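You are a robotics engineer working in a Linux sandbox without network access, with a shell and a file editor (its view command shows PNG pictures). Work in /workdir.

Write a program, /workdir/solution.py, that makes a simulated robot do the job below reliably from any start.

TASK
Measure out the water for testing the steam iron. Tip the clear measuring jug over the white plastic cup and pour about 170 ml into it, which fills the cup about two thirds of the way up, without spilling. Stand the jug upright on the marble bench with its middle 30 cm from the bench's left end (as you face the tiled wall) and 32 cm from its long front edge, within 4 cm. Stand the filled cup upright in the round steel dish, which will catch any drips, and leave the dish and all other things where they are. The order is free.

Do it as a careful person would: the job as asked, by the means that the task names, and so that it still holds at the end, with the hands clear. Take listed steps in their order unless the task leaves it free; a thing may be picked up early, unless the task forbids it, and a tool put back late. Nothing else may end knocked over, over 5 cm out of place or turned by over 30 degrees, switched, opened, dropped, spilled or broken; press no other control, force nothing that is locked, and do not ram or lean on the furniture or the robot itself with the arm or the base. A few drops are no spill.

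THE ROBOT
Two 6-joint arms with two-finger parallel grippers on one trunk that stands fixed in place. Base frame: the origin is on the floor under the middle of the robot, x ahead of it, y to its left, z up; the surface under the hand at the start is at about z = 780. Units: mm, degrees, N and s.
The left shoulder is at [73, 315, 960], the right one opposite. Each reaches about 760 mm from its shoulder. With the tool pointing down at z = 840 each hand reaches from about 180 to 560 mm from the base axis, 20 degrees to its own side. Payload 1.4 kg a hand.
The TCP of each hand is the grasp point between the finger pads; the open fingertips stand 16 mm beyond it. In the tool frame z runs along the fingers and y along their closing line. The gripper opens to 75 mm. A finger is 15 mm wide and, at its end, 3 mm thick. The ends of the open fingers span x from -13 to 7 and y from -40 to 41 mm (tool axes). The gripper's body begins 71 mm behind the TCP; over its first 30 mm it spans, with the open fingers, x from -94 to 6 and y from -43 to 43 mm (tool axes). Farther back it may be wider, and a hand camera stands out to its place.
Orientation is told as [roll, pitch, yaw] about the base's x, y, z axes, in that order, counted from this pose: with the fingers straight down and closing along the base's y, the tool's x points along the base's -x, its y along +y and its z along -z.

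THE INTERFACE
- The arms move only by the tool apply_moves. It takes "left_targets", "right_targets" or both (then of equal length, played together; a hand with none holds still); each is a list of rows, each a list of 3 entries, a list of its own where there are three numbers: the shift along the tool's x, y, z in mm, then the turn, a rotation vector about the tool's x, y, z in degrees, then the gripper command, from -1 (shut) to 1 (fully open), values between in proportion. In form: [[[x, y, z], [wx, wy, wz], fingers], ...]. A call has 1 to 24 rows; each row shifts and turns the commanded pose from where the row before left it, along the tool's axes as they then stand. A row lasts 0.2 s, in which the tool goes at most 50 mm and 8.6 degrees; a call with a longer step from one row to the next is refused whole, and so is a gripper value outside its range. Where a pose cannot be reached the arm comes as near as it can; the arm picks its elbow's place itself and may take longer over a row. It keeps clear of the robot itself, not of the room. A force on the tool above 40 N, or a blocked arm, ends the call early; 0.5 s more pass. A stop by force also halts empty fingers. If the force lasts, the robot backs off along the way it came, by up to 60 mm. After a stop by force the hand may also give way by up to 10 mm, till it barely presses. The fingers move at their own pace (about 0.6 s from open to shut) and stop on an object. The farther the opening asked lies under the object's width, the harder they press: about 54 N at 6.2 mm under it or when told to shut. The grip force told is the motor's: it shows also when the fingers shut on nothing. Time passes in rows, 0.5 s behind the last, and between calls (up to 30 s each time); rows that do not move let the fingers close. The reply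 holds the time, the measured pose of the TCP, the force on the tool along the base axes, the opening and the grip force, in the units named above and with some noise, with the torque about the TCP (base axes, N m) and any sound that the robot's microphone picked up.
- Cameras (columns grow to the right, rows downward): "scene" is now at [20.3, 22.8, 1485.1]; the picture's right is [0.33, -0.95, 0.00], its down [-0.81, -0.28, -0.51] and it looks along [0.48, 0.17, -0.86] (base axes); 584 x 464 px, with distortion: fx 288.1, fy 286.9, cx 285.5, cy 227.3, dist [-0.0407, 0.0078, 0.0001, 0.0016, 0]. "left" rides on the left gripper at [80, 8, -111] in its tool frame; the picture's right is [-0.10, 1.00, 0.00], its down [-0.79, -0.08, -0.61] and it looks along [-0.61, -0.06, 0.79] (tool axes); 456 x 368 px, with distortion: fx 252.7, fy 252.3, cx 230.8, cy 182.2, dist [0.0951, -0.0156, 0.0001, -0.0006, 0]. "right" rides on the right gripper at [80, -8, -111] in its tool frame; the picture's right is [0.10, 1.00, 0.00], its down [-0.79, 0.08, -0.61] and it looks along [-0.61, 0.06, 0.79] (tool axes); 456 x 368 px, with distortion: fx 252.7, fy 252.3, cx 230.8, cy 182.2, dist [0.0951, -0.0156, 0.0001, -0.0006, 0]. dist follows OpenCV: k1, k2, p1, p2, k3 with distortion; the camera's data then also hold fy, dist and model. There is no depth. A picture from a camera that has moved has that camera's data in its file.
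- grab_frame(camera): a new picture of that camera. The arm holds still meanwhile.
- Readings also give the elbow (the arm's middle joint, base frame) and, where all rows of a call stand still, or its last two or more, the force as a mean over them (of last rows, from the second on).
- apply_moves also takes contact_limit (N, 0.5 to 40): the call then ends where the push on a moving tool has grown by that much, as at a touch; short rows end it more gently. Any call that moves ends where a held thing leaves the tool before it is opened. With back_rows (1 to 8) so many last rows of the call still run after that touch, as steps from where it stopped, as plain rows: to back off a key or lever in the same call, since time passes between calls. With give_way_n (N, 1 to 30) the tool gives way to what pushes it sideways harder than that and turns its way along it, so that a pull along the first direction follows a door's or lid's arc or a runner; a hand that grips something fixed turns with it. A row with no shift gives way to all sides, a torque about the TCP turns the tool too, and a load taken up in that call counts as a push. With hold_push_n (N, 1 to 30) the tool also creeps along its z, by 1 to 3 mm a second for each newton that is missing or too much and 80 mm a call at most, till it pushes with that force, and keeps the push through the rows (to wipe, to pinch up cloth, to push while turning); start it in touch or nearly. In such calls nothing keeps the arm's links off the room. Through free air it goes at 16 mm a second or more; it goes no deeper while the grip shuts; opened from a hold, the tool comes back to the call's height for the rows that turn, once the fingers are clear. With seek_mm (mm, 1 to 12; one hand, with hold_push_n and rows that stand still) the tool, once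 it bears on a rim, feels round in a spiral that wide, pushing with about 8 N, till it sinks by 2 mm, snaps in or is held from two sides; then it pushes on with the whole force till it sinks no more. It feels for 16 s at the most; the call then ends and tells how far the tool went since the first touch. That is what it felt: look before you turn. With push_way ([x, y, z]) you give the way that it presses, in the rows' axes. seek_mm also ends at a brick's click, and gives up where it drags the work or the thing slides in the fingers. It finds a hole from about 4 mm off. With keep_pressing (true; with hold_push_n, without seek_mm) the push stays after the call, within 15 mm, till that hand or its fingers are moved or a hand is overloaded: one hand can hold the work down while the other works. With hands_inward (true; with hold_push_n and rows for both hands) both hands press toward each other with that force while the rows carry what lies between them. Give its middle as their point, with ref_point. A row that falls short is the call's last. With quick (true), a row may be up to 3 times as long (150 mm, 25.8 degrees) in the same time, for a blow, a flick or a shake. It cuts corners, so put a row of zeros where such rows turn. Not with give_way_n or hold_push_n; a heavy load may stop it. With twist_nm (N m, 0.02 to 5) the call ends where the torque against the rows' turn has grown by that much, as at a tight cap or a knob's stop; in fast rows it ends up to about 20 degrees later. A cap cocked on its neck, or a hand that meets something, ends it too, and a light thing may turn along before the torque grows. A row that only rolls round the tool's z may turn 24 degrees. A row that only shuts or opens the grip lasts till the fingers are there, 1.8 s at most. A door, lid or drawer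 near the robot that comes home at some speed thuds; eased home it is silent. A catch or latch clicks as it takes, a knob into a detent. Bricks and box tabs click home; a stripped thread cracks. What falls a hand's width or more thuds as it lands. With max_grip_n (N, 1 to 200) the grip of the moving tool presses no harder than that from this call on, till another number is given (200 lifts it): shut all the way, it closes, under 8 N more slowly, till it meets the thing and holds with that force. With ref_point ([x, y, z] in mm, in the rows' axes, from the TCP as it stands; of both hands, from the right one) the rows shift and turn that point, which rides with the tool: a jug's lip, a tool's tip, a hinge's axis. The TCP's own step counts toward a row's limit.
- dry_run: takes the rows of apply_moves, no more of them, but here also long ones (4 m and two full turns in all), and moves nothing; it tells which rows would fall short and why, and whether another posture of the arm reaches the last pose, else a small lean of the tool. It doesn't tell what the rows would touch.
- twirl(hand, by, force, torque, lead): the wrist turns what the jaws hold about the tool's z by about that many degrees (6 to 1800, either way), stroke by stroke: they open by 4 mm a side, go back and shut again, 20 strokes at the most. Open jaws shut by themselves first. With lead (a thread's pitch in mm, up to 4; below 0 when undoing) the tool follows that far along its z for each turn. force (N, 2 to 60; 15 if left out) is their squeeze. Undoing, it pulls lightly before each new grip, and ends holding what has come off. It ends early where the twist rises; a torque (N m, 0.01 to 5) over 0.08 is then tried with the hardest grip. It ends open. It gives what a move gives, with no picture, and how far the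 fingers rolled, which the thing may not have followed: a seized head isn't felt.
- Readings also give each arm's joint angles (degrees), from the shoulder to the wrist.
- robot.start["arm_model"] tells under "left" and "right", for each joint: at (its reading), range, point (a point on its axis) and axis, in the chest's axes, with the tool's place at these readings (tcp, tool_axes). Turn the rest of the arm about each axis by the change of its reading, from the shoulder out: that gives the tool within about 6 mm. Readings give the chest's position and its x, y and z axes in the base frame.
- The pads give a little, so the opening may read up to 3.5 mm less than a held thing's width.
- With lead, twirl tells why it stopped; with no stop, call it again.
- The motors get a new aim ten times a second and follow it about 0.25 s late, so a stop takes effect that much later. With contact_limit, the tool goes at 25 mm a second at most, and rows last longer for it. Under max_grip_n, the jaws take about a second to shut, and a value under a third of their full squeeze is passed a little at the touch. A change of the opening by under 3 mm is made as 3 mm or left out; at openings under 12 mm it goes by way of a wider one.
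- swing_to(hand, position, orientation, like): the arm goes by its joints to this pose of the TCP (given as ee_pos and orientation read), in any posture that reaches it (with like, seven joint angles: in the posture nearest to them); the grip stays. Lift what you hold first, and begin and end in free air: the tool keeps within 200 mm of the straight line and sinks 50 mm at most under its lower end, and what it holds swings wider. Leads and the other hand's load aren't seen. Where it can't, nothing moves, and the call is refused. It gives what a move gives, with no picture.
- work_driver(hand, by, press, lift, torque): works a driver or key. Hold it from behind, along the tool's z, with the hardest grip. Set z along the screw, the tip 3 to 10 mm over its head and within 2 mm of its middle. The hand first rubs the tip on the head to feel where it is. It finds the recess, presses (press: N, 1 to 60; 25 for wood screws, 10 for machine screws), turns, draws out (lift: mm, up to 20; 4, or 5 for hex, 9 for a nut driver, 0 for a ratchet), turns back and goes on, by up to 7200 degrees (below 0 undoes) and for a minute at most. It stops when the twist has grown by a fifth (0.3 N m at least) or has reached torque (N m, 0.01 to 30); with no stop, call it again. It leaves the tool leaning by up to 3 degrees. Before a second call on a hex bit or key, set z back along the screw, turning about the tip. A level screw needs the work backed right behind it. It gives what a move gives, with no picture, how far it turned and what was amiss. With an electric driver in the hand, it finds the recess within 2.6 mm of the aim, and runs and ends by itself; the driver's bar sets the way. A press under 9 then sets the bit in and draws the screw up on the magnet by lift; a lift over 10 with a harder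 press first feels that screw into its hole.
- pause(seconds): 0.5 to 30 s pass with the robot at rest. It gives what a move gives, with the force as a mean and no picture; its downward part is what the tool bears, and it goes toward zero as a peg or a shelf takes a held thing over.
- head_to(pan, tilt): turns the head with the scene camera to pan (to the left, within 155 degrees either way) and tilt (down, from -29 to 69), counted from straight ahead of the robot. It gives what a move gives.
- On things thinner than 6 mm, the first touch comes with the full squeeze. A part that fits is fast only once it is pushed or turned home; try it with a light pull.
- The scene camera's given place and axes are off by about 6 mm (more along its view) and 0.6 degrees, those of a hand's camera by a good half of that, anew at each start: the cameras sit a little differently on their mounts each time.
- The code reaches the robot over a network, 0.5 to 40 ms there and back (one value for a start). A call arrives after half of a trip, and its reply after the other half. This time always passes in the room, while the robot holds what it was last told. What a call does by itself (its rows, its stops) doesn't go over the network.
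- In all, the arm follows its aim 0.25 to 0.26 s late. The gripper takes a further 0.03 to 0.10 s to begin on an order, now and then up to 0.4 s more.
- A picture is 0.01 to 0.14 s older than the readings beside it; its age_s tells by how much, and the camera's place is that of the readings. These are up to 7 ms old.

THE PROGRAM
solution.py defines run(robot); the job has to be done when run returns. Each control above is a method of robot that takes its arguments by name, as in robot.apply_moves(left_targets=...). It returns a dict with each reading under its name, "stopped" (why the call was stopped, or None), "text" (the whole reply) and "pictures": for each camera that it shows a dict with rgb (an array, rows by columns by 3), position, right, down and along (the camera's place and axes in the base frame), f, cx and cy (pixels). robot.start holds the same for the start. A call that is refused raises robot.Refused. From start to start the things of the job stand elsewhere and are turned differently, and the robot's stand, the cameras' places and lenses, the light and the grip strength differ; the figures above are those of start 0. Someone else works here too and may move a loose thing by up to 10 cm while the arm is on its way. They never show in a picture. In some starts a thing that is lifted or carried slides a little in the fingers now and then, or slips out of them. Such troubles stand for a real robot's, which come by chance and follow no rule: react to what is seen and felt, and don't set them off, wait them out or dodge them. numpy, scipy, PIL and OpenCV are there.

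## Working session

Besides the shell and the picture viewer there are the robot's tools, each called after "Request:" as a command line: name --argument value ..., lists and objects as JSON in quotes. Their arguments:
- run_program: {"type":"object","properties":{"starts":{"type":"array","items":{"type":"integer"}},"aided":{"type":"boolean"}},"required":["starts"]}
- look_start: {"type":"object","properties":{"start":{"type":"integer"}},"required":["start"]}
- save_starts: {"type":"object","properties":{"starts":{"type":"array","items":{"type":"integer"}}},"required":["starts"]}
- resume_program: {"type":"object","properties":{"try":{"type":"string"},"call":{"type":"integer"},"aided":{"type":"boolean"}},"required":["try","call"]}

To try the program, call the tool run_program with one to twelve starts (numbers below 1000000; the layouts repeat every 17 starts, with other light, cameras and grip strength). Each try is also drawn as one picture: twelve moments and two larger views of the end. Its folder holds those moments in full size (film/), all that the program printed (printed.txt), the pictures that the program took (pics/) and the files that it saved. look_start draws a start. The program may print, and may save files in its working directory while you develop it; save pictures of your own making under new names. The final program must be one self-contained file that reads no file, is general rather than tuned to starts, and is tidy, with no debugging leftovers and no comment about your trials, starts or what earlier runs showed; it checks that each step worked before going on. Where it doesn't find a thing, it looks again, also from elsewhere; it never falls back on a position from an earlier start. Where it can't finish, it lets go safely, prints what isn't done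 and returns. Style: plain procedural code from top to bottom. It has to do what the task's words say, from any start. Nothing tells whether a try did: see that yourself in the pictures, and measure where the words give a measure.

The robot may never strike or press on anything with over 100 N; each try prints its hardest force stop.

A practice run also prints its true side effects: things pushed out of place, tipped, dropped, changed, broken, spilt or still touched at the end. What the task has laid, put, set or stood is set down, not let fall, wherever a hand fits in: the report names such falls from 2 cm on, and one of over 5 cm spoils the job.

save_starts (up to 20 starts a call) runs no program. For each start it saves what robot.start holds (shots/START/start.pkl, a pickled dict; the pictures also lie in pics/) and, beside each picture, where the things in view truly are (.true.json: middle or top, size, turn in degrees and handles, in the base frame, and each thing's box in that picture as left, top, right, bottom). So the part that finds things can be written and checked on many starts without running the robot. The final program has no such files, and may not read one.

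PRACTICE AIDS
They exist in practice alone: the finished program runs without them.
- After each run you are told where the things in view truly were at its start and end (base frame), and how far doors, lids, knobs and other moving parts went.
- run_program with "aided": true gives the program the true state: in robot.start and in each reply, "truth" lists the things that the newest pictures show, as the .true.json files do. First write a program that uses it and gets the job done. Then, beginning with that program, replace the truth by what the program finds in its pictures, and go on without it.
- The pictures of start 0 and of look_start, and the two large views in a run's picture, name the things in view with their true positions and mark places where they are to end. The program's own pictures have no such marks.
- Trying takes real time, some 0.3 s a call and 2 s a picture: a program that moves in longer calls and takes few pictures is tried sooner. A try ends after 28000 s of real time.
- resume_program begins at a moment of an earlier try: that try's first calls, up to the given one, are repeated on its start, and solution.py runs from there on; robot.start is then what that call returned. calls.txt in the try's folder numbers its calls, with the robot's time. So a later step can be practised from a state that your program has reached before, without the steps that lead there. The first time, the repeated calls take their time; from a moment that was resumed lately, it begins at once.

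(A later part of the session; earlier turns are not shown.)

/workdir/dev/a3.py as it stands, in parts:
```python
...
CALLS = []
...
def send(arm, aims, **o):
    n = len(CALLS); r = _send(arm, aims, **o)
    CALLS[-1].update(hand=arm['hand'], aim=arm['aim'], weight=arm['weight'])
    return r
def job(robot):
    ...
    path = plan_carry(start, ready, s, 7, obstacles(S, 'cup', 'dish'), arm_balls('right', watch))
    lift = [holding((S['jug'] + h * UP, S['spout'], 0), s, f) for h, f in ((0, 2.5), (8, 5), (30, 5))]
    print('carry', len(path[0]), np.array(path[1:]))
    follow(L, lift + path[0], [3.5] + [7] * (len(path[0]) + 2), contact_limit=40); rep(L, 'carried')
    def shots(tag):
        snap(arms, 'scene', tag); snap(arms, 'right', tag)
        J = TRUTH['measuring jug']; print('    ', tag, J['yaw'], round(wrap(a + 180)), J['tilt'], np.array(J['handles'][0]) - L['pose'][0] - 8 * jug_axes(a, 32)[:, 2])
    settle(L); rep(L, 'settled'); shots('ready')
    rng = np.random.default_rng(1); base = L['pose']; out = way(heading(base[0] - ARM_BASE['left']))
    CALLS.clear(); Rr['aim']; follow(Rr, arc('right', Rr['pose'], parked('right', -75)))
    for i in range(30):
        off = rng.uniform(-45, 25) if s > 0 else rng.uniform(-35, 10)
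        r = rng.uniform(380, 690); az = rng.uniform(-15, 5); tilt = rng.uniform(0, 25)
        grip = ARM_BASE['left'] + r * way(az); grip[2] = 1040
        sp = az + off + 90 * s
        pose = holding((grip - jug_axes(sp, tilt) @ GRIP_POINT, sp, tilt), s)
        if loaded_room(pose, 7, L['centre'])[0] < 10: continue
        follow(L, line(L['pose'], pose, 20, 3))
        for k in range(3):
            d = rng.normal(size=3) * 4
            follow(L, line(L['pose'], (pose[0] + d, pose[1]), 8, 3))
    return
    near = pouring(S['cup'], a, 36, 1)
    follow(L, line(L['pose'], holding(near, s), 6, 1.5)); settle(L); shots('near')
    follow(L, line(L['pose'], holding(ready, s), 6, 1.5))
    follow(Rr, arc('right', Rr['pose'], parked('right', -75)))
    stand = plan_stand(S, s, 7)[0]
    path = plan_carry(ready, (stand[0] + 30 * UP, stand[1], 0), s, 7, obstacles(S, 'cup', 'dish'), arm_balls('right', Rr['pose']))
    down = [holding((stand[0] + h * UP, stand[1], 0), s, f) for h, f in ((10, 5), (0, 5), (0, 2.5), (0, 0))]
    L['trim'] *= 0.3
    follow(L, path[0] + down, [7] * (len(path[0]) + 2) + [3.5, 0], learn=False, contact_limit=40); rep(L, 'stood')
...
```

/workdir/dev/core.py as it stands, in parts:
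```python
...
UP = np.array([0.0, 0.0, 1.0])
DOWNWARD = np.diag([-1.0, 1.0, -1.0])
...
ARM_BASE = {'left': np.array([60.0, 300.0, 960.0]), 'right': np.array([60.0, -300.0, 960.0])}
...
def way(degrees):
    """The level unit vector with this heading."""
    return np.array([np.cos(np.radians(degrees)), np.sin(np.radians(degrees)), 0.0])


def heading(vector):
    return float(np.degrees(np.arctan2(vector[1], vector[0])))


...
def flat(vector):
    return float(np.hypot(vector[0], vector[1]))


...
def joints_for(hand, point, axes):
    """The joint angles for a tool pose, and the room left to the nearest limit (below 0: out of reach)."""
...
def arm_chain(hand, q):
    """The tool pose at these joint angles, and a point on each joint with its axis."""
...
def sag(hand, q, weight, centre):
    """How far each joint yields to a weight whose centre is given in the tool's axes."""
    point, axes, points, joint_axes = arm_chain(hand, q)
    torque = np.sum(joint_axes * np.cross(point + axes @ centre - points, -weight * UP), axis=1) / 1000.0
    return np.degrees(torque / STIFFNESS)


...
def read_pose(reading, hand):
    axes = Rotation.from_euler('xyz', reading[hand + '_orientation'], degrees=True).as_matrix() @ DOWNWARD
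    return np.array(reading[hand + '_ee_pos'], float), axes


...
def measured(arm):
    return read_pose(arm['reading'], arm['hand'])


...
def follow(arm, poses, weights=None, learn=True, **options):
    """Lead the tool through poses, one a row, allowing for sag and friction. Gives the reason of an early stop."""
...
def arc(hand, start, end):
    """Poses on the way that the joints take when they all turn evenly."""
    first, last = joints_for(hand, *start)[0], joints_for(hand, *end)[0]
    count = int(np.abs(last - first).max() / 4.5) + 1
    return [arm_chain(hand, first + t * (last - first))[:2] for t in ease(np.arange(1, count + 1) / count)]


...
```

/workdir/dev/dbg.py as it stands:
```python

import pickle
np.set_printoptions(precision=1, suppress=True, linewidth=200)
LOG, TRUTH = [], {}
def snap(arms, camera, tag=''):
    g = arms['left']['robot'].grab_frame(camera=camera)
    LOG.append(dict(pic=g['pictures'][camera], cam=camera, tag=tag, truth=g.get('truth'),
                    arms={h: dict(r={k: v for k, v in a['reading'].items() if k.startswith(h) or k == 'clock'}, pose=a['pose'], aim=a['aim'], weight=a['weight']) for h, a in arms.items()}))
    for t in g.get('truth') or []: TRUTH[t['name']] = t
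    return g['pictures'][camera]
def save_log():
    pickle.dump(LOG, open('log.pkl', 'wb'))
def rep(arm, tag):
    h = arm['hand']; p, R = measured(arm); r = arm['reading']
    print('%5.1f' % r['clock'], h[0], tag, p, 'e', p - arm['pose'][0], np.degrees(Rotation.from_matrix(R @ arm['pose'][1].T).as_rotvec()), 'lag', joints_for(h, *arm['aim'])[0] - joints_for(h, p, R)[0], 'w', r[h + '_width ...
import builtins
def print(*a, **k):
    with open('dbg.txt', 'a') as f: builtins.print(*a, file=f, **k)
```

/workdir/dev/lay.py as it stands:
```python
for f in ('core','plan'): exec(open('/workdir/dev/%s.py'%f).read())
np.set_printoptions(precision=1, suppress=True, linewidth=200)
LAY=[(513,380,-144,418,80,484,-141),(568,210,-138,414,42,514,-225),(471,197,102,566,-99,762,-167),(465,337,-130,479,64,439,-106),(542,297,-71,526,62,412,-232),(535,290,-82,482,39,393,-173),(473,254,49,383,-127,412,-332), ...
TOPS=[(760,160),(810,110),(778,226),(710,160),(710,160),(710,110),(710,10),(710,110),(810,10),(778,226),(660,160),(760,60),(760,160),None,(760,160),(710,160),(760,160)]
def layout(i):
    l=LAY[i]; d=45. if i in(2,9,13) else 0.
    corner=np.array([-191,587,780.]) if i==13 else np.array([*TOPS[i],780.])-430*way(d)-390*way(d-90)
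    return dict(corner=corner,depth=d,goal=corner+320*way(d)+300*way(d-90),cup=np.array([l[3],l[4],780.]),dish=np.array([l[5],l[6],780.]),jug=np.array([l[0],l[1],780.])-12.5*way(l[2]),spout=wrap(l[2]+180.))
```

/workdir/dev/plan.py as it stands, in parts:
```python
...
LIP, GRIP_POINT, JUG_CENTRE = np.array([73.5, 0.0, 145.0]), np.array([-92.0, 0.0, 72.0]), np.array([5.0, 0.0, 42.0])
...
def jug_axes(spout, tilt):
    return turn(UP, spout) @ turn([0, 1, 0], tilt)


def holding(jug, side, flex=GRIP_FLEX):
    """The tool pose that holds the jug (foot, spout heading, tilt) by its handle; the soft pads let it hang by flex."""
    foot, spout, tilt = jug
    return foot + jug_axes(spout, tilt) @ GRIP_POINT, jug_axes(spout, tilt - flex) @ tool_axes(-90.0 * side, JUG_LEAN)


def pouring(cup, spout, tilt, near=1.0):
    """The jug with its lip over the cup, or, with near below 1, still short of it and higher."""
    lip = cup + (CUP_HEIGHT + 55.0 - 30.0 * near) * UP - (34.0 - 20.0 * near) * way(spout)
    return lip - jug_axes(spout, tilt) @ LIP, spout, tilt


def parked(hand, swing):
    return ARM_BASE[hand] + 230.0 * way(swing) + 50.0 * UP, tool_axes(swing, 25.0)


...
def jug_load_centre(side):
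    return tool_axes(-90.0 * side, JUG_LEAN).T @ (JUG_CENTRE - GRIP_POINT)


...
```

```bash
cd /workdir; cat > /tmp/t.py <<'E'
exec(open('/workdir/dev/lay.py').read()); import pickle
for s in (25,19,17):
    C=[c for c in pickle.load(open('/workdir/runs/036_start%d/calls.pkl'%s,'rb')) if c.get('hand')=='left']
    rows=[];nb=0
    for i,c in enumerate(C):
        o=c['out']; p,R=read_pose(o,'left')
        if o['stopped']:
            nb+=1
            if nb<9:
                k=C[i-1]; pp,RR=read_pose(k['out'],'left')
                print(s,i,'/',len(C),o['stopped'][:70],'rows',len(c['args']['left_targets']),'| prev d %.0f'%np.linalg.norm(pp-k['aim'][0]),joints_for('left',*k['aim'])[0]-joints_for('left',pp,RR)[0],k['out']['left_contact_force'],'r %.0f'%flat(p-ARM_BASE['left']),'w',o['left_width'])
            continue
        if o['left_width']<5: break
        lag=joints_for('left',*c['aim'])[0]-joints_for('left',p,R)[0]
        rows.append([np.linalg.norm(p-c['aim'][0]),np.linalg.norm(o['left_contact_force']),*np.abs(lag)])
    rows=np.array(rows); print(s,'blocks',nb,'ok',len(rows),'max',rows.max(0),'p90',np.percentile(rows,90,axis=0))
E
python /tmp/t.py
```

```text
25 0 / 112 stopped in row 19 (left hand): the arm was blocked; the commanded pose rows 19 | prev d 108 [  0.1  -2.  -11.3   2.   -0.8  -2.6] [-3.0, 0.1, -1.6] r 651 w 9.7
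25 1 / 112 stopped in row 11 (left hand): the arm was blocked; the commanded pose rows 11 | prev d 160 [  0.1  -6.   -3.8 -16.   -3.   -5.3] [1.1, 0.0, -6.6] r 661 w 9.7
25 2 / 112 stopped in row 11 (left hand): the arm was blocked; the commanded pose rows 11 | prev d 155 [ -0.   -6.   -4.5 -12.7  -3.   -4.7] [1.3, 0.3, -5.8] r 658 w 9.7
25 3 / 112 stopped in row 11 (left hand): the arm was blocked; the commanded pose rows 11 | prev d 166 [ -0.1  -6.7  -4.8 -13.1  -2.7  -4.9] [1.2, -0.2, -6.5] r 654 w 9.7
25 4 / 112 stopped in row 13 (left hand): the arm was blocked; the commanded pose rows 13 | prev d 167 [ -0.   -6.4  -5.7 -12.4  -2.9  -4.9] [1.2, -0.4, -6.0] r 446 w 9.7
25 5 / 112 stopped in row 11 (left hand): the arm was blocked; the commanded pose rows 11 | prev d 144 [ -0.   -4.9  -6.2 -13.4  -3.7  -6.7] [-1.4, 0.5, -6.3] r 445 w 9.7
25 6 / 112 stopped in row 11 (left hand): the arm was blocked; the commanded pose rows 11 | prev d 137 [ -0.1  -4.3  -5.  -15.1  -3.6  -6.9] [-1.6, 0.1, -6.1] r 449 w 9.7
25 7 / 112 stopped in row 9 (left hand): the arm was blocked; the commanded pose  rows 9 | prev d 131 [ -0.2  -4.1  -5.  -14.1  -3.1  -6.7] [-1.4, -0.1, -5.8] r 453 w 9.7
25 blocks 31 ok 57 max [84.8 15.3  0.3  3.6  4.6  6.6  4.2  3.8] p90 [78.1 11.1  0.2  3.4  3.9  6.   3.8  3.4]
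19 0 / 112 stopped in row 10 (left hand): the arm was blocked; the commanded pose rows 10 | prev d 161 [ -0.1  -5.5  -6.1 -14.   -1.8  -5.2] [-0.5, 1.3, -7.5] r 651 w 9.7
19 1 / 112 stopped in row 14 (left hand): the arm was blocked; the commanded pose rows 14 | prev d 192 [  0.3  -8.8  -3.3 -17.5  -2.6  -5.2] [0.0, 0.0, -5.9] r 660 w 9.7
19 2 / 112 stopped in row 11 (left hand): the arm was blocked; the commanded pose rows 11 | prev d 162 [  0.1  -5.8  -5.7 -12.7  -2.3  -4.6] [1.1, 0.5, -5.9] r 658 w 9.7
19 4 / 112 stopped in row 13 (left hand): the arm was blocked; the commanded pose rows 13 | prev d 96 [ 0.  -3.8 -3.5 -5.9 -1.4 -2.2] [-8.7, 1.8, -11.2] r 443 w 9.7
19 24 / 112 stopped in row 13 (left hand): the arm was blocked; the commanded pose rows 13 | prev d 55 [-0.1 -2.3 -3.1 -3.2 -1.8 -1.8] [1.2, -0.4, -9.5] r 625 w 9.7
19 25 / 112 stopped in row 11 (left hand): the arm was blocked; the commanded pose rows 11 | prev d 156 [ -0.4  -5.6  -3.7 -16.8  -2.7  -5.9] [0.4, -0.4, -6.4] r 627 w 9.9
19 27 / 112 stopped in row 3 (left hand): the arm was blocked; the commanded pose  rows 3 | prev d 99 [ 0.3 -3.9 -3.6 -6.5 -1.9 -3. ] [11.1, -0.2, -3.2] r 629 w 9.7
19 36 / 112 stopped in row 10 (left hand): the arm was blocked; the commanded pose rows 10 | prev d 92 [ 0.2 -3.4 -4.3 -6.8 -2.1 -3.4] [-5.0, 0.4, -9.0] r 561 w 9.7
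19 blocks 13 ok 99 max [99.1 14.3  0.6  4.1  4.7  8.   3.8  4. ] p90 [81.6 11.4  0.3  3.4  4.5  6.4  3.2  3.4]
17 3 / 112 stopped in row 3 (left hand): the arm was blocked; the commanded pose  rows 3 | prev d 85 [-0.2 -3.1 -3.  -9.5  0.2  3.9] [-5.3, -1.0, -10.9] r 474 w 9.8
17 20 / 112 stopped in row 16 (left hand): the arm was blocked; the commanded pose rows 16 | prev d 64 [ 0.  -3.2 -1.6 -3.8  2.6  2. ] [-0.2, -0.1, -8.2] r 492 w 9.8
17 28 / 112 stopped in row 18 (left hand): the arm was blocked; the commanded pose rows 18 | prev d 69 [ 0.1 -3.3 -3.  -6.8 -1.7  1.5] [8.9, 2.3, -5.8] r 491 w 9.8
17 32 / 112 stopped in row 11 (left hand): the arm was blocked; the commanded pose rows 11 | prev d 69 [ 0.2 -2.4 -2.9 -5.9  1.1  2.2] [1.2, 0.0, -7.2] r 575 w 9.8
17 44 / 112 stopped in row 15 (left hand): the arm was blocked; the commanded pose rows 15 | prev d 83 [ 0.1 -2.7 -4.2 -7.3  1.   3.4] [5.7, -0.1, -5.8] r 615 w 9.8
17 45 / 112 stopped in row 11 (left hand): the arm was blocked; the commanded pose rows 11 | prev d 159 [  0.1  -5.5  -6.1 -16.7  -0.5   5.3] [-0.5, 0.5, -6.7] r 618 w 9.8
17 46 / 112 stopped in row 8 (left hand): the arm was blocked; the commanded pose  rows 8 | prev d 154 [  0.1  -5.5  -6.8 -13.7  -0.3   4.7] [-0.3, -0.3, -6.6] r 616 w 9.8
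17 47 / 112 stopped in row 12 (left hand): the arm was blocked; the commanded pose rows 12 | prev d 164 [  0.2  -6.8  -5.9 -14.7  -0.5   4.9] [-0.2, -0.6, -7.8] r 617 w 9.8
17 blocks 27 ok 85 max [88.9 14.8  0.4  3.7  5.7  9.7  2.6  3.9] p90 [84.3 11.4  0.3  3.3  4.8  7.4  2.1  3.6]
```

```bash
cd /workdir; cat > /tmp/t.py <<'E'
exec(open('/workdir/dev/lay.py').read()); import pickle
def play(p,R,rows):
    out=[]
    for sh,w,g in rows:
        p=p+R@np.array(sh); R=R@Rotation.from_rotvec(np.radians(w)).as_matrix(); out.append((p,R))
    return out
first=True
for s in (19,17,25):
    C=[c for c in pickle.load(open('/workdir/runs/036_start%d/calls.pkl'%s,'rb')) if c.get('hand')=='left']
    cen=jug_load_centre(1 if s==17 else -1)
    clean=False; X=[]
    for i,c in enumerate(C):
        o=c['out']; p,R=read_pose(o,'left')
        if o['left_width']<5: break
        if o['stopped'] and first: print(o['text'][:900]); first=False
        qa=joints_for('left',*c['aim'])[0]
        # predicted rest pose
        q=qa.copy()
        for _ in range(6): q=qa+sag('left',q,7,cen)
        pp=arm_chain('left',q)[0]
        if clean: X.append((bool(o['stopped']),i,np.linalg.norm(pp-c['aim'][0]),np.linalg.norm(p-c['aim'][0]),len(c['args']['left_targets']),flat(pp-ARM_BASE['left']),*np.abs(q-qa)[1:4],np.linalg.norm(o['left_contact_force']),*(c['aim'][0]-C[i-1]['aim'][0])))
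        clean=not o['stopped'] and np.linalg.norm(p-c['aim'][0])>30 and i>0 and not C[i-1]['out']['stopped']
    X=np.array(X,float); X=X[np.argsort(-X[:,2])]
    print(s,'cols: blocked i dpred dmeas rows r sag2 sag3 sag4 F move'); 
    for k,x in enumerate(X):
        if x[0] or k<9: print('  ',k,x)
E
python /tmp/t.py
```

```text
clock: 76.1
left_ee_pos: [696.5, 164.9, 949.0]
left_orientation: [28.4, -50.3, -52.2]
left_contact_force: [0.0, 0.0, -5.9]
left_torque: [0.44, -0.57, -0.05]
left_width: 9.7
left_gripper_force: 53.8
left_joint angles: [12.6, 49.9, 0.0, 56.5, 17.8, 86.3, -24.1]
left_elbow: [276.9, 251.9, 1130.0]
right_ee_pos: [119.7, -525.3, 1009.7]
right_orientation: [0.2, -25.0, -74.8]
right_contact_force: [-0.2, -0.7, -0.1]
right_torque: [-0.01, -0.01, -0.02]
right_width: 3.4
right_gripper_force: 0.0
right_joint angles: [-75.3, -21.7, 0.0, 116.2, 60.5, 89.6, -0.5]
right_elbow: [40.1, -225.0, 1204.8]
left joints allow a turn about the tool's z of: [90.0, -140.0]
chest position: [0.2, 0.1, 960.0]
chest axes: [[1.0, 0.0, -0.0002], [0.0, 1.0, -0.0001], [0.0002, 0.0001, 1.0]]
head pan, tilt: [1.1, 50.8]
stops so far: 2
stopped in row 10 (left hand): the arm was blocked; the commanded pose is now the measured
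19 cols: blocked i dpred dmeas rows r sag2 sag3 sag4 F move
   0 [  1.   24.   84.  155.7  13.  651.3   3.2   2.3   7.4   6.4 203.6  -6.7  32.9]
   1 [  1.  108.   82.3 150.5  11.  630.7   3.1   2.4   7.6   5.8 158.2   9.6  17.5]
   2 [  0.   48.   71.5  76.4   9.  639.8   2.9   2.1   5.9   7.  102.  -85.   25.4]
   3 [  0.   49.   71.4  73.1   3.  640.1   2.9   2.1   5.9  10.1   1.    3.7  -3.6]
   4 [  1.   50.   71.4 147.5   3.  637.7   2.9   2.1   5.9   5.7  -2.6  -1.6   2. ]
   5 [  0.   35.   69.5  91.8   3.  488.9   2.4   2.3   7.5  10.3   6.    0.    2.3]
   6 [  1.   36.   69.4 154.1  10.  586.7   2.7   2.2   6.3   5.8  89.9 -25.1   6.5]
   7 [  0.   32.   69.3  88.2  16.  485.4   2.3   2.3   7.5  11.5  11.4  93.4  18.5]
   8 [  0.   65.   69.1  78.1   3.  573.    2.6   2.2   6.4   7.3   1.1  -3.5  -4.7]
   40 [  1.   78.   60.7 140.8   3.  426.3   2.    2.2   6.9   6.4  -0.1  -2.2   3. ]
17 cols: blocked i dpred dmeas rows r sag2 sag3 sag4 F move
   0 [   1.    88.    84.8  161.9   16.   612.3    3.2    2.5    8.3    6.3  210.8 -155.8   31.4]
   1 [   1.    56.    82.1  165.4   22.   615.6    3.2    2.4    8.1    6.8  133.7 -156.4   33. ]
   2 [   1.    44.    80.8  159.1   15.   642.9    3.3    2.4    7.9    6.7  215.2 -101.7   16.7]
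   3 [  1.  109.   75.6 140.    3.  633.5   3.    2.2   6.5   6.    4.9   3.7  -9.8]
   4 [  0.  108.   74.9  71.4  11.  629.3   2.9   2.2   6.5  11.3 156.6   8.3  15.7]
   5 [  1.   66.   74.1 145.3   3.  560.    2.7   2.3   7.4   6.    3.7  -1.5   2.5]
   6 [  0.   51.   73.9  79.7   3.  504.5   2.7   2.5   8.4   8.2   1.8   1.1  -4.6]
   7 [  0.   65.   73.7  83.    3.  555.8   2.7   2.3   7.4  11.5  -1.    0.2   2.3]
   8 [  0.   50.   73.5  88.9   4.  503.    2.7   2.5   8.4  10.1  -7.6  -0.5   4.2]
   10 [  1.    3.   73.2 153.1   3.  513.1   2.7   2.4   8.3   5.7  -3.6   4.8   1.9]
   11 [   1.    32.    73.1  141.6   11.   595.6    2.8    2.2    6.7    6.8   66.3 -147.2   -0.6]
   18 [  1.   71.   71.2 139.6   3.  524.2   2.6   2.3   7.7   6.8   2.3  -3.2   2.2]
   20 [  1.   28.   70.6 138.3  18.  512.9   2.5   2.3   7.5   7.   23.1  98.9  18.7]
   21 [  1.   74.   70.6 150.    4.  464.6   2.5   2.5   8.5   6.8  -8.    0.2   3.1]
   36 [   1.    20.    65.7  131.2   16.   523.2    2.8    2.3    7.5    6.8 -113.5   84.4   -5.4]
25 cols: blocked i dpred dmeas rows r sag2 sag3 sag4 F move
   0 [  1.   24.   85.9 177.2  13.  653.7   3.2   2.4   7.6   7.2 204.2  -5.9  37.6]
   1 [  1.   48.   72.2 146.    9.  639.8   2.9   2.1   6.    5.6 102.7 -83.9  26.4]
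   2 [  0.   37.   69.3  67.5   4.  591.7   2.7   2.1   6.2   8.    7.2  -7.8 -10.7]
   3 [  0.   32.   68.5  82.2  16.  484.    2.3   2.3   7.4   9.6  12.6  90.4  20.1]
   4 [  1.   64.   68.  140.6  10.  569.9   2.6   2.2   6.3   6.1 133.8 -63.5  14.8]
   5 [  1.   33.   68.  143.1   4.  479.    2.3   2.3   7.4   6.6  -4.8   7.8   1.8]
   6 [  1.   39.   67.9 127.3   4.  579.9   2.6   2.1   6.2   5.3  -6.9  -7.5   7.3]
   7 [  0.   38.   67.3  76.6   5.  585.6   2.7   2.1   6.   11.9  -4.6  16.7   0.9]
   8 [  1.   43.   65.2 140.5   3.  554.9   2.5   2.1   6.2   5.6  -2.4  -2.   12. ]
   12 [  1.   76.   60.1 133.2  14.  427.3   2.    2.2   6.8   5.5 -41.   53.6  13.3]
   13 [  1.   84.   59.2 131.1  13.  388.    1.8   2.3   7.1   4.8 -94.2  77.8   4.2]
   15 [  1.   18.   58.9 115.2   3.  621.4   2.7   1.9   4.3   6.5  -0.6  -4.6   4.5]
```

```bash
cd /workdir; grep -l swing_to dev/*.py; grep -n -B1 -A3 swing_to dev/e*.py | head -40; python - <<'E'
s=open('dev/a3.py').read()
a=s.index("    rng = np.random"); b=s.index("    near = pouring(")
s=s[:a]+"""    follow(Rr, arc('right', Rr['pose'], parked('right', -75))); CALLS.clear()
    def resync():
        p, R = L['aim']
        try: o = robot.r.swing_to(hand='left', position=p.tolist(), orientation=Rotation.from_matrix(R @ DOWNWARD).as_euler('xyz', degrees=True).tolist())
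        except Exception as e: print('refused', e); return
        L['reading'] = o; show('swing')
    def show(tag):
        o = L['reading']; p, R = measured(L)
        print(tag, '%.1f' % o['clock'], 'BLOCK' if o['stopped'] else '', 'd', L['aim'][0] - p, 'lag', joints_for('left', *L['aim'])[0] - joints_for('left', p, R)[0], 'F', o['left_contact_force'], 'M', o['left_torque'])
    def step(tag, d, n=1, still=0):
        p, R = L['aim']
        st = send(L, [(p + d * (i + 1) / n, R) for i in range(n)] + [(p + d, R)] * still); show(tag)
        if st: resync()
    out = way(heading(L['pose'][0] - ARM_BASE['left']))
    step('raise', 40 * UP, 4); step('lower', -8 * UP)
    for i in range(4): step('zero', 0 * UP)
    for name, d in (('up', UP), ('down', -UP), ('in', -out), ('out', out), ('upin', UP - out), ('downout', out - UP)):
        for i in range(5): step(name, 5 * d)
    resync()
    return
"""+s[b:]
open('dev/a3.py','w').write(s)
E
cat dev/core.py dev/plan.py dev/dbg.py dev/a3.py > solution.py
```

```text
(no output)
```

Request:
run_program --starts '[25]' --aided true

```text
start 25: the program ran to its end; ended at 101 s after 65 calls; force stops 0; side effects: water jug is still touched; picture: runs/037_start25/film.png
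truly, at the start (base frame, mm): measuring jug middle [527.0, 253.0, 852.0], turned 99.0 degrees; plastic cup middle [451.0, -69.0, 830.0], turned -98.0 degrees; marble bench top top [810.0, 10.0, 780.0], turned -90.0 degrees; screw dish top [444.0, -238.0, 794.0], turned -10.0 degrees; steel parts dish middle [444.0, -238.0, 801.0], turned -10.0 degrees
truly, at the end (base frame, mm): measuring jug middle [594.0, -26.0, 939.0], turned 19.0 degrees; plastic cup middle [451.0, -69.0, 830.0], turned -98.0 degrees; screw dish top [444.0, -238.0, 794.0], turned -10.0 degrees; steel parts dish middle [444.0, -238.0, 801.0], turned -10.0 degrees; large fibre router front antenna middle [1014.0, -129.0, 838.0], turned to 4.4 degrees (shut 4.0, open 95.0)
truly, parts that move: large fibre router front antenna turns from 4 (shut) to 95 (open) degrees: 4.4 at the start, 4.4 to 4.4 on the way, 4.4 at the end
```

```bash
cd /workdir; tail -n +4 runs/037_start25/dbg.txt | cut -c1-170
```

```text
 64.5 l settled [654.7  -8.  953.5] e [-1.2 -0.3 -1. ] [ 0.1  0.4 -0.1] lag [-0.  -3.2 -3.  -4.1 -3.1 -2.3] w 9.7 
     ready 19.0 17 24 [  5.2   6.9 -26.3]
raise 74.4  d [-0.2 -9.4 69.9] lag [-0.  -2.4 -4.  -3.2 -3.1 -2.2] F [-8.7, 3.2, -10.2] M [0.16, -0.74, 0.07]
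lower 75.1  d [-0.6 -9.1 63.6] lag [-0.  -2.8 -2.  -4.7 -3.  -2.2] F [5.9, -1.7, -4.4] M [0.23, -0.55, 0.09]
zero 75.8  d [-0.6 -9.1 63.7] lag [-0.  -2.8 -2.  -4.7 -3.  -2.2] F [4.5, -1.1, -5.6] M [0.22, -0.62, 0.1]
zero 76.6  d [-0.6 -9.1 63.8] lag [-0.  -2.8 -2.  -4.7 -3.  -2.2] F [4.5, -1.3, -5.8] M [0.23, -0.58, 0.07]
zero 77.3  d [-0.6 -9.1 63.9] lag [-0.  -2.7 -2.2 -4.6 -3.2 -2.2] F [3.8, -0.9, -5.6] M [0.25, -0.57, 0.08]
zero 78.0  d [-0.5 -9.1 64. ] lag [-0.  -2.8 -2.  -4.7 -3.1 -2.2] F [3.7, -1.6, -5.3] M [0.23, -0.58, 0.08]
up 78.8  d [  0.1 -10.3  70. ] lag [-0.1 -2.5 -3.6 -3.8 -3.1 -2.2] F [-11.0, 3.5, -10.7] M [0.19, -0.74, 0.1]
up 79.5  d [-0.3 -9.9 66.7] lag [-0.1 -2.3 -3.5 -3.9 -3.  -2.3] F [-18.0, 5.8, -11.0] M [0.16, -0.77, 0.08]
up 80.2  d [-0.7 -9.7 62. ] lag [-0.1 -1.9 -3.4 -3.8 -3.  -2.3] F [-10.3, 2.9, -8.9] M [0.16, -0.73, 0.07]
up 80.9  d [-1.2 -9.  63.7] lag [-0.  -2.  -3.6 -3.6 -3.1 -2.3] F [-9.7, 2.9, -9.6] M [0.2, -0.72, 0.06]
up 81.8  d [-1.3 -8.8 62.6] lag [-0.  -2.  -3.4 -3.9 -3.  -2.3] F [-18.6, 6.8, -12.0] M [0.15, -0.8, 0.05]
down 82.5  d [-2.  -8.7 57.9] lag [-0.1 -2.4 -1.7 -5.  -3.  -2.2] F [3.8, -1.3, -4.6] M [0.23, -0.56, 0.06]
down 83.2  d [-0.7 -8.9 69.4] lag [-0.  -2.9 -2.5 -4.9 -3.1 -2.2] F [6.3, -2.1, -6.1] M [0.22, -0.52, 0.07]
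down 84.0  d [-0.9 -9.  72.9] lag [-0.  -3.2 -2.7 -4.5 -3.1 -2.2] F [12.0, -3.8, -4.7] M [0.21, -0.6, 0.07]
down 84.7  d [-1.4 -8.5 70.5] lag [ 0.  -3.5 -1.7 -5.  -3.1 -2.3] F [15.9, -5.8, -4.3] M [0.22, -0.43, 0.08]
down 85.4  d [ 0.  -9.4 78.4] lag [-0.  -3.8 -2.4 -4.9 -3.1 -2.2] F [10.6, -2.5, -6.5] M [0.22, -0.51, 0.08]
in 86.3  d [-1.3 -9.6 81.4] lag [-0.1 -4.4 -1.8 -5.  -3.1 -2.3] F [19.6, -5.9, -6.8] M [0.24, -0.46, 0.13]
in 87.1  d [-1.7 -9.3 80.2] lag [-0.  -4.5 -1.5 -5.2 -3.2 -2.2] F [17.2, -7.0, -6.7] M [0.27, -0.48, 0.13]
in 87.8  d [-0.6 -8.7 80.3] lag [ 0.1 -4.4 -1.9 -5.  -3.3 -2.2] F [12.7, -4.5, -6.3] M [0.2, -0.46, 0.06]
in 88.5  d [-0.1 -8.6 77.8] lag [ 0.1 -4.1 -1.9 -5.1 -3.3 -2.2] F [16.8, -6.1, -6.7] M [0.23, -0.47, 0.11]
in 89.2  d [ 0.4 -8.  77.6] lag [ 0.2 -4.1 -1.9 -5.2 -3.4 -2.2] F [9.7, -4.0, -6.1] M [0.21, -0.52, 0.12]
out 90.1  d [ 2.7 -9.7 71.6] lag [ 0.1 -2.8 -3.3 -4.4 -3.3 -2.2] F [-13.2, 2.7, -10.9] M [0.18, -0.68, 0.14]
out 90.8  d [ 1.9 -9.7 57.4] lag [ 0.  -1.7 -3.1 -4.1 -3.3 -2.2] F [-9.3, 3.1, -8.6] M [0.21, -0.66, 0.09]
out 91.5  d [  2.6 -10.1  63. ] lag [ 0.  -1.8 -3.7 -3.9 -3.2 -2.3] F [-15.2, 4.8, -9.9] M [0.16, -0.74, 0.07]
out 92.3  d [ 2.4 -9.5 61.2] lag [ 0.  -1.7 -3.7 -3.9 -3.2 -2.2] F [-17.6, 5.7, -9.8] M [0.13, -0.74, 0.06]
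out 93.0  d [ 1.3 -9.9 61.9] lag [-0.  -1.8 -3.6 -3.8 -3.1 -2.2] F [-12.6, 3.6, -9.2] M [0.19, -0.71, 0.04]
upin 93.9  d [-2.2 -8.3 70.2] lag [ 0.  -3.5 -2.1 -4.1 -3.2 -2.2] F [-5.0, 1.6, -8.2] M [0.16, -0.72, 0.08]
upin 94.7  d [-2.5 -8.  81.2] lag [ 0.  -4.4 -2.1 -4.3 -3.2 -2.2] F [10.0, -3.0, -6.6] M [0.18, -0.59, 0.1]
upin 95.4  d [-1.9 -7.6 76.4] lag [ 0.1 -3.9 -2.2 -4.5 -3.3 -2.2] F [12.2, -5.0, -7.1] M [0.2, -0.6, 0.05]
upin 96.1  d [-2.4 -7.8 78.3] lag [ 0.1 -4.1 -2.2 -4.5 -3.3 -2.1] F [11.0, -3.6, -7.0] M [0.22, -0.6, 0.1]
upin 96.8  d [-3.6 -7.  77.1] lag [ 0.1 -4.3 -1.8 -4.7 -3.4 -2.2] F [9.8, -4.8, -6.8] M [0.22, -0.6, 0.12]
downout 97.6  d [ 1.2 -8.4 72.9] lag [ 0.1 -2.9 -3.3 -4.5 -3.4 -2.2] F [-1.9, 1.0, -8.8] M [0.19, -0.57, 0.09]
downout 98.3  d [ 2.  -9.  59.7] lag [ 0.1 -1.7 -3.2 -4.5 -3.3 -2.2] F [-9.5, 3.4, -9.4] M [0.21, -0.59, 0.07]
downout 99.0  d [ 2.8 -9.8 65.2] lag [ 0.  -1.9 -3.7 -4.5 -3.2 -2.2] F [-10.8, 3.8, -9.8] M [0.21, -0.59, 0.13]
downout 99.8  d [ 2.2 -9.7 61.9] lag [ 0.  -1.7 -3.7 -4.1 -3.2 -2.3] F [-9.9, 2.3, -9.2] M [0.2, -0.66, 0.07]
downout 100.5  d [ 1.3 -9.9 62.5] lag [-0.  -1.9 -3.5 -3.9 -3.1 -2.3] F [-12.0, 3.7, -10.1] M [0.18, -0.74, 0.07]
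swing 101.2  d [  0.8 -10.   61.8] lag [-0.1 -2.1 -3.  -4.3 -3.  -2.3] F [-9.2, 3.6, -8.9] M [0.2, -0.65, 0.07]
```

```bash
cd /workdir; cat > /tmp/t.py <<'E'
exec(open('/workdir/dev/lay.py').read()); import pickle
X=[]
for s in (19,17,25):
    C=[c for c in pickle.load(open('/workdir/runs/036_start%d/calls.pkl'%s,'rb')) if c.get('hand')=='left']
    for i,c in enumerate(C):
        o=c['out']
        if o['left_width']<5: break
        if i<2 or C[i-1]['out']['stopped'] or C[i-2]['out']['stopped']: continue
        rows=c['args']['left_targets']; p,R=c['aim']
        # undo the last row
        Rp=R@Rotation.from_rotvec(-np.radians(rows[-1][1])).as_matrix(); pp=p-Rp@np.array(rows[-1][0])
        dq=joints_for('left',p,R)[0]-joints_for('left',pp,Rp)[0]
        p0,R0=read_pose(C[i-1]['out'],'left')
        X.append((s,i,bool(o['stopped']),len(rows),o['clock']-C[i-1]['out']['clock']-.2*len(rows),np.linalg.norm(p0-C[i-1]['aim'][0]),*(p-pp),*dq,joints_for('left',p,R)[0][4]))
X=np.array(X,float)
print('s i blk rows extra dprev | last row shift | last row dq | J5')
print(X[X[:,2]==1]); ok=X[X[:,2]==0]; print(len(ok)); print(ok[np.argsort(-ok[:,5])][:16])
print('extra time hist',np.unique(ok[:,4].round(1),return_counts=True))
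E
python /tmp/t.py
```

```text
s i blk rows extra dprev | last row shift | last row dq | J5
[[ 19.   24.    1.   13.    1.1  54.6  -1.    1.7  12.4   0.2  -1.    0.8  -1.8  -0.5   1.    1.9]
 [ 19.   36.    1.   10.    1.   91.8  -1.7  -1.1   9.2  -0.2  -0.9   0.7  -1.5   0.5  -0.9 -17. ]
 [ 19.   50.    1.    3.    1.1  73.1   5.4   0.4   1.4   0.2   1.   -0.7  -1.5  -0.5   0.  -21.7]
 [ 19.   78.    1.    3.    1.   74.9   0.9   0.6   0.3   0.2   0.    0.7  -1.7  -0.6   1.  -10.7]
 [ 19.  108.    1.   11.    1.   70.8  -1.2   0.5  11.7   0.2  -1.    0.8  -1.8  -0.4  -0.8   7.6]
 [ 17.    3.    1.    3.    1.   84.9   6.5  -0.4   5.   -0.2   0.9  -0.8  -1.9   0.3  -0.9 -32.3]
 [ 17.   20.    1.   16.    1.1  63.9   4.3  -0.3  -8.9  -0.2   1.    0.8  -1.9   0.4  -0.9 -44.7]
 [ 17.   28.    1.   18.    1.1  69.3  -6.1   0.8  -5.8   0.2  -0.9   0.8   1.8  -0.4   0.9  -5.2]
 [ 17.   32.    1.   11.    1.   68.7  -1.    0.2  10.1   0.2  -1.    0.7  -1.6  -0.5  -0.9   9.5]
 [ 17.   44.    1.   15.    1.   82.8   0.6   3.5  11.9   0.2  -1.1   0.8  -1.8   0.3   0.8 -35.4]
 [ 17.   56.    1.   22.    1.   57.3  -1.6  -1.8  11.6  -0.2  -1.    0.8  -1.9   0.3  -0.9 -26.5]
 [ 17.   66.    1.    3.    1.   83.   -1.8  -0.2   9.7   0.   -0.9   0.8  -1.8  -0.4   0.8  -6.6]
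 [ 17.   71.    1.    3.    1.   78.9  -6.1   0.5  -5.2   0.2  -0.9   0.8   1.8  -0.3   0.8 -19.3]
 [ 17.   74.    1.    4.    1.   77.5   3.8   0.1  -6.4   0.    0.9   0.8  -2.    0.3  -1.  -33.2]
 [ 17.   88.    1.   16.    1.   69.1  -0.6   2.5  11.8   0.2  -1.    0.8  -2.    0.3  -1.  -23.7]
 [ 17.  109.    1.    3.    1.   71.4  -3.7  -1.6  10.7  -0.2  -1.   -0.7   1.6   0.5  -0.8  10.9]
 [ 25.   18.    1.    3.    1.1  62.4   3.3   0.8 -10.8   0.2   0.9   0.7  -1.2  -0.7   1.  -35.6]
 [ 25.   24.    1.   13.    1.1  64.2  -1.4   1.7  12.5   0.2  -1.    0.8  -1.8  -0.5   1.    1.7]
 [ 25.   33.    1.    4.    1.   82.2   1.5  -1.1  -7.9  -0.2   0.9  -0.8   1.8   0.5  -1.   -1.1]
 [ 25.   39.    1.    4.    1.1  76.6   1.7   1.   -9.1   0.2   0.9  -0.7   1.5  -0.5   0.9 -17.2]
 [ 25.   43.    1.    3.    1.   84.8   1.5   1.2 -14.3   0.2   0.9   0.7   0.   -0.5   0.8 -19.8]
 [ 25.   48.    1.    9.    1.   60.6  -2.    0.4  10.4   0.2  -1.    0.7  -1.5  -0.5  -0.8 -22.1]
 [ 25.   64.    1.   10.    1.   71.4   0.2   4.4   8.9   0.2  -0.9   0.7  -1.6   0.6   1.  -16.7]
 [ 25.   76.    1.   14.    1.   59.7   5.4  -2.7   6.9  -0.2   0.8  -0.7  -1.7  -0.6   1.  -11. ]
 [ 25.   84.    1.   13.    1.1  52.    5.8  -2.1   8.3  -0.2   0.8  -0.8  -1.7  -0.4   0.8  -1.8]]
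184
[[ 17.   51.    0.    3.    0.5  88.9  -3.5  -0.1   7.    0.   -0.9  -0.8   2.    0.3  -0.  -29.8]
 [ 19.   33.    0.    4.    0.5  88.2   3.7  -1.3  -0.6  -0.2   0.9  -0.8  -0.    0.5  -1.   -1.3]
 [ 17.   50.    0.    4.    0.5  87.7   6.5   0.7   5.8   0.    0.9  -0.8  -2.   -0.3   0.  -29.6]
 [ 17.   36.    0.   17.    0.5  86.3   7.   -0.2   4.3  -0.2   0.9  -0.8  -1.8   0.5  -0.9 -49.5]
 [ 19.   67.    0.    3.    0.8  85.4   1.7  -1.4  -9.   -0.2   0.9  -0.7   1.6   0.6  -1.  -16.9]
 [ 17.   69.    0.    4.    0.5  85.4  -3.1  -1.2   7.6   0.   -0.9  -0.8   1.8  -0.   -0.8 -19.6]
 [ 19.   35.    0.    3.    0.5  85.1  -1.5  -1.    8.2  -0.2  -0.9   0.8  -1.8   0.5  -1.   -0.3]
 [ 19.   34.    0.    3.    0.6  84.8  -5.9   1.6  -6.6   0.2  -0.9   0.8   1.8  -0.5   1.    0.1]
 [ 19.   68.    0.   11.    0.5  84.2   5.4   0.2   3.1  -0.2   0.7  -0.7  -1.    0.8  -1.  -43.5]
 [ 17.    2.    0.    3.    0.5  83.5  -3.6   1.1 -13.4   0.2   0.    0.8   1.9  -0.3   0.9 -31.4]
 [ 17.   65.    0.    3.    0.5  82.6   1.8  -0.8  -9.6  -0.    0.9  -0.8   1.8  -0.   -0.8  -6.7]
 [ 17.   42.    0.    3.    0.6  82.3   0.2   1.  -13.2   0.2   0.8   0.    1.9  -0.4   1.  -13.5]
 [ 19.   39.    0.    4.    0.6  81.8   1.8   1.   -9.1   0.2   0.9  -0.7   1.5  -0.5   0.9 -16.8]
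 [ 19.   65.    0.    3.    0.5  81.2  -3.2   1.8   9.    0.2  -0.9  -0.7   1.6  -0.6   1.  -15.7]
 [ 25.   55.    0.    4.    0.5  81.    3.7  -1.1  -9.7  -0.2   0.9   0.7  -1.4   0.6  -0.9 -24.3]
 [ 19.   55.    0.    4.    0.5  80.4   3.8  -1.1  -9.7  -0.2   0.9   0.7  -1.4   0.6  -0.9 -23.9]]
extra time hist (array([0.5, 0.6, 0.7, 0.8, 5.9]), array([119,  61,   2,   1,   1]))
```

```bash
cd /workdir; python - <<'E'
s=open('dev/a3.py').read()
a=s.index("    def show(tag)"); b=s.index("    near = pouring(")
s=s[:a]+"""    def show(tag):
        o = L['reading']; p, R = measured(L)
        print(tag, 'BLOCK' if o['stopped'] else '', 'd%.0f' % np.linalg.norm(L['aim'][0] - p), 'a%.1f' % np.degrees(Rotation.from_matrix(R.T @ L['aim'][1]).magnitude()), (joints_for('left', *L['aim'])[0] - joints_for('left', p, R)[0])[1:], end=' | ')
    def step(tag, d, w=None, n=1):
        p, R = L['aim']
        st = send(L, [(p + d * (i + 1) / n, R if w is None else Rotation.from_rotvec(np.radians(w) * (i + 1) / n).as_matrix() @ R) for i in range(n)]); show(tag)
        if st: resync()
    step('raise', 60 * UP, n=4)
    for rnd in range(2):
        az = heading(L['pose'][0] - ARM_BASE['left']); out, ac = way(az), way(az + 90); Z = 0 * UP
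        print()
        for name, d, w in (('up', 6 * UP, None), ('down', -6 * UP, None), ('pitchup', Z, -2 * ac), ('pitchdown', Z, 2 * ac), ('roll+', Z, 2 * out), ('roll-', Z, -2 * out), ('yaw+', Z, 2 * UP), ('yaw-', Z, -2 * UP)):
            print(name, end=': ')
            for i in range(3): step('', d, w)
            print()
        if rnd: break
        grip = ARM_BASE['left'] + 650 * way(-10); grip[2] = 1040; sp = -10 + 90 * s
        pose = holding((grip - jug_axes(sp, 10) @ GRIP_POINT, sp, 10), s)
        q = joints_for('left', *pose)[0]; L['aim'] = arm_chain('left', q - sag('left', q, 7, L['centre']))[:2]; L['pose'] = pose
        resync()
    return
"""+s[b:]
open('dev/a3.py','w').write(s)
E
cat dev/core.py dev/plan.py dev/dbg.py dev/a3.py > solution.py
```

```text
(no output)
```

Request:
run_program --starts '[19]' --aided true

```text
start 19: the program ran to its end; ended at 126 s after 92 calls; force stops 0; side effects: water jug is still touched; picture: runs/038_start19/film.png
truly, at the start (base frame, mm): measuring jug middle [471.0, 197.0, 852.0], turned 102.0 degrees; plastic cup middle [566.0, -99.0, 830.0], turned 93.0 degrees; marble bench top top [778.0, 226.0, 780.0], turned -45.0 degrees; screw dish top [762.0, -167.0, 794.0], turned -18.0 degrees; steel parts dish middle [762.0, -167.0, 801.0], turned -18.0 degrees
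truly, at the end (base frame, mm): measuring jug middle [690.0, 109.0, 988.0], turned 83.0 degrees; plastic cup middle [566.0, -99.0, 830.0], turned 93.0 degrees; marble bench top top [778.0, 226.0, 780.0], turned -45.0 degrees; screw dish top [762.0, -167.0, 794.0], turned -18.0 degrees; large fibre router front antenna middle [1020.0, 272.0, 838.0], turned to 4.4 degrees (shut 4.0, open 95.0); low green stool middle [950.0, 503.0, 870.0], turned -70.0 degrees; steel parts dish middle [762.0, -167.0, 801.0], turned -18.0 degrees
truly, parts that move: large fibre router front antenna turns from 4 (shut) to 95 (open) degrees: 4.4 at the start, 4.4 to 4.4 on the way, 4.4 at the end
```

```bash
cd /workdir; tail -n +4 runs/038_start19/dbg.txt | cut -c1-330
```

```text
 63.4 l settled [702.1  66.2 915.9] e [0. 0. 0.] [0. 0. 0.] lag [ 0.  -3.1 -2.  -5.7 -1.3 -1.8] w 9.5 stopped in row 18 (left hand): the arm was blocked
     ready 39.0 47 29 [ 6.8 -0.1 -5.7]
raise  d128 a17.5 [-6.2 -2.5 -9.  -1.6 -2. ] | 
up:   d124 a17.1 [-6.2 -2.2 -9.  -1.9 -2.1] |   d125 a17.4 [-6.3 -2.1 -9.3 -1.8 -2.2] |   d123 a17.2 [-6.4 -1.6 -9.4 -1.8 -2.2] | 
down:   d124 a17.5 [ -6.7  -1.1 -10.1  -1.8  -2.2] |   d130 a18.1 [ -6.8  -1.6 -10.1  -1.8  -2.2] |   d135 a18.3 [-6.9 -2.3 -9.4 -1.8 -2.2] | 
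pitchup:   d137 a18.6 [ -7.5  -1.2 -10.1  -1.9  -2.2] |   d134 a18.1 [-6.9 -2.1 -9.6 -1.8 -2.3] |   d134 a18.2 [-6.5 -2.4 -9.6 -1.7 -2.2] | 
pitchdown:   d136 a18.3 [-5.9 -4.  -8.8 -1.6 -2.4] |   d123 a17.3 [-6.  -2.  -9.7 -1.5 -2.5] |   d124 a17.1 [-5.8 -3.  -8.7 -1.8 -2.4] | 
roll+:   d123 a17.0 [-6.  -2.3 -9.  -1.8 -2. ] |   d122 a17.2 [-6.1 -1.9 -9.5 -1.3 -2.2] |   d123 a17.0 [-6.  -2.5 -8.8 -1.5 -2. ] | 
roll-:   d123 a17.4 [-6.1 -2.1 -9.5 -1.9 -2.3] |   d123 a17.6 [ -6.2  -1.6 -10.2  -2.   -2.8] |   d123 a17.6 [ -6.3  -1.3 -10.4  -2.1  -2.7] | 
yaw+:   d127 a17.7 [-6.5 -1.9 -9.6 -1.3 -2.7] |   d128 a17.9 [ -6.7  -1.5 -10.   -1.   -2.6] |   d131 a18.1 [-6.7 -2.1 -9.5 -1.  -2.5] | 
yaw-:   d130 a18.0 [-6.7 -2.  -9.5 -1.9 -2.2] |   d130 a17.8 [-6.5 -2.4 -9.2 -2.  -2.1] |   d130 a17.7 [-6.2 -3.1 -8.7 -2.3 -2.2] | 
swing  d77 a12.8 [-3.  -1.7 -7.3 -1.9 -3.4] | 
up:   d93 a15.1 [-2.8 -3.4 -8.4 -1.3 -3.4] |   d89 a14.7 [-2.6 -3.3 -8.3 -1.3 -3.4] |   d87 a14.5 [-2.7 -2.9 -8.4 -1.2 -3.4] | 
down:   d84 a14.6 [-2.9 -1.7 -9.5 -1.2 -3.4] |  BLOCK d157 a28.1 [ -5.5  -3.4 -18.1  -2.6  -6.4] | swing  d116 a17.4 [-4.9 -3.4 -8.5 -2.  -3.2] |   d105 a16.5 [-4.7 -2.  -9.1 -2.1 -3.2] | 
pitchup:  BLOCK d182 a30.3 [ -7.3  -4.1 -17.7  -2.9  -6.2] | swing  d113 a17.4 [-4.3 -3.7 -8.8 -2.2 -3.4] |   d104 a16.5 [-4.7 -1.6 -9.6 -1.5 -3.3] |  BLOCK d182 a30.3 [ -7.   -4.  -18.2  -2.5  -6.4] | swing  d116 a17.6 [-4.6 -3.5 -9.  -1.8 -3.5] | 
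pitchdown:   d109 a16.7 [-4.1 -3.4 -8.7 -1.1 -3.5] |  BLOCK d177 a29.3 [ -6.   -5.9 -16.2  -2.4  -6.5] | swing  d116 a17.6 [-5.2 -2.7 -9.1 -1.9 -3.4] |   d110 a16.7 [-4.3 -3.6 -8.3 -1.3 -3.4] | 
roll+:  BLOCK d172 a28.5 [ -6.6  -4.7 -16.1  -2.5  -5.9] | swing  d116 a17.6 [-4.8 -3.3 -9.  -1.6 -3.1] |   d112 a17.3 [-4.7 -3.  -9.2 -1.1 -2.9] |   d110 a17.1 [-4.5 -2.8 -9.3 -1.1 -2.8] | 
roll-:  BLOCK d186 a31.0 [ -7.3  -5.  -17.7  -2.5  -5.9] | swing  d115 a17.8 [-5.4 -2.4 -9.5 -1.8 -3.1] |  BLOCK d176 a29.9 [ -7.1  -4.  -17.6  -2.9  -6.4] | swing  d116 a17.5 [-5.3 -2.7 -9.1 -1.9 -2.9] |  BLOCK d183 a30.3 [ -7.4  -4.6 -17.1  -3.3  -6.5] | swing  d113 a17.3 [-4.2 -3.8 -8.8 -1.8 -3.1] | 
yaw+:   d108 a17.1 [-4.1 -3.2 -9.2 -1.  -3.3] |  BLOCK d182 a31.4 [ -6.6  -5.3 -18.1  -1.8  -6.3] | swing  d116 a18.0 [-4.9 -3.  -9.2 -1.5 -3. ] |  BLOCK d191 a32.4 [ -7.5  -5.4 -17.9  -1.5  -6.1] | swing  d113 a18.0 [-4.4 -3.5 -9.2 -1.3 -3.1] | 
yaw-:  BLOCK d180 a30.6 [ -7.   -4.8 -17.4  -2.3  -5.7] | swing  d113 a17.9 [-4.5 -3.2 -9.5 -1.3 -3.2] |  BLOCK d183 a30.7 [ -7.3  -4.7 -17.5  -2.7  -5.7] | swing  d112 a17.4 [-4.6 -3.1 -9.1 -1.6 -2.9] |  BLOCK d182 a30.5 [ -7.2  -4.7 -17.6  -3.   -6.1] | swing  d114 a17.6 [-4.4 -3.7 -9.  -1.7 -3.4] | 
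```

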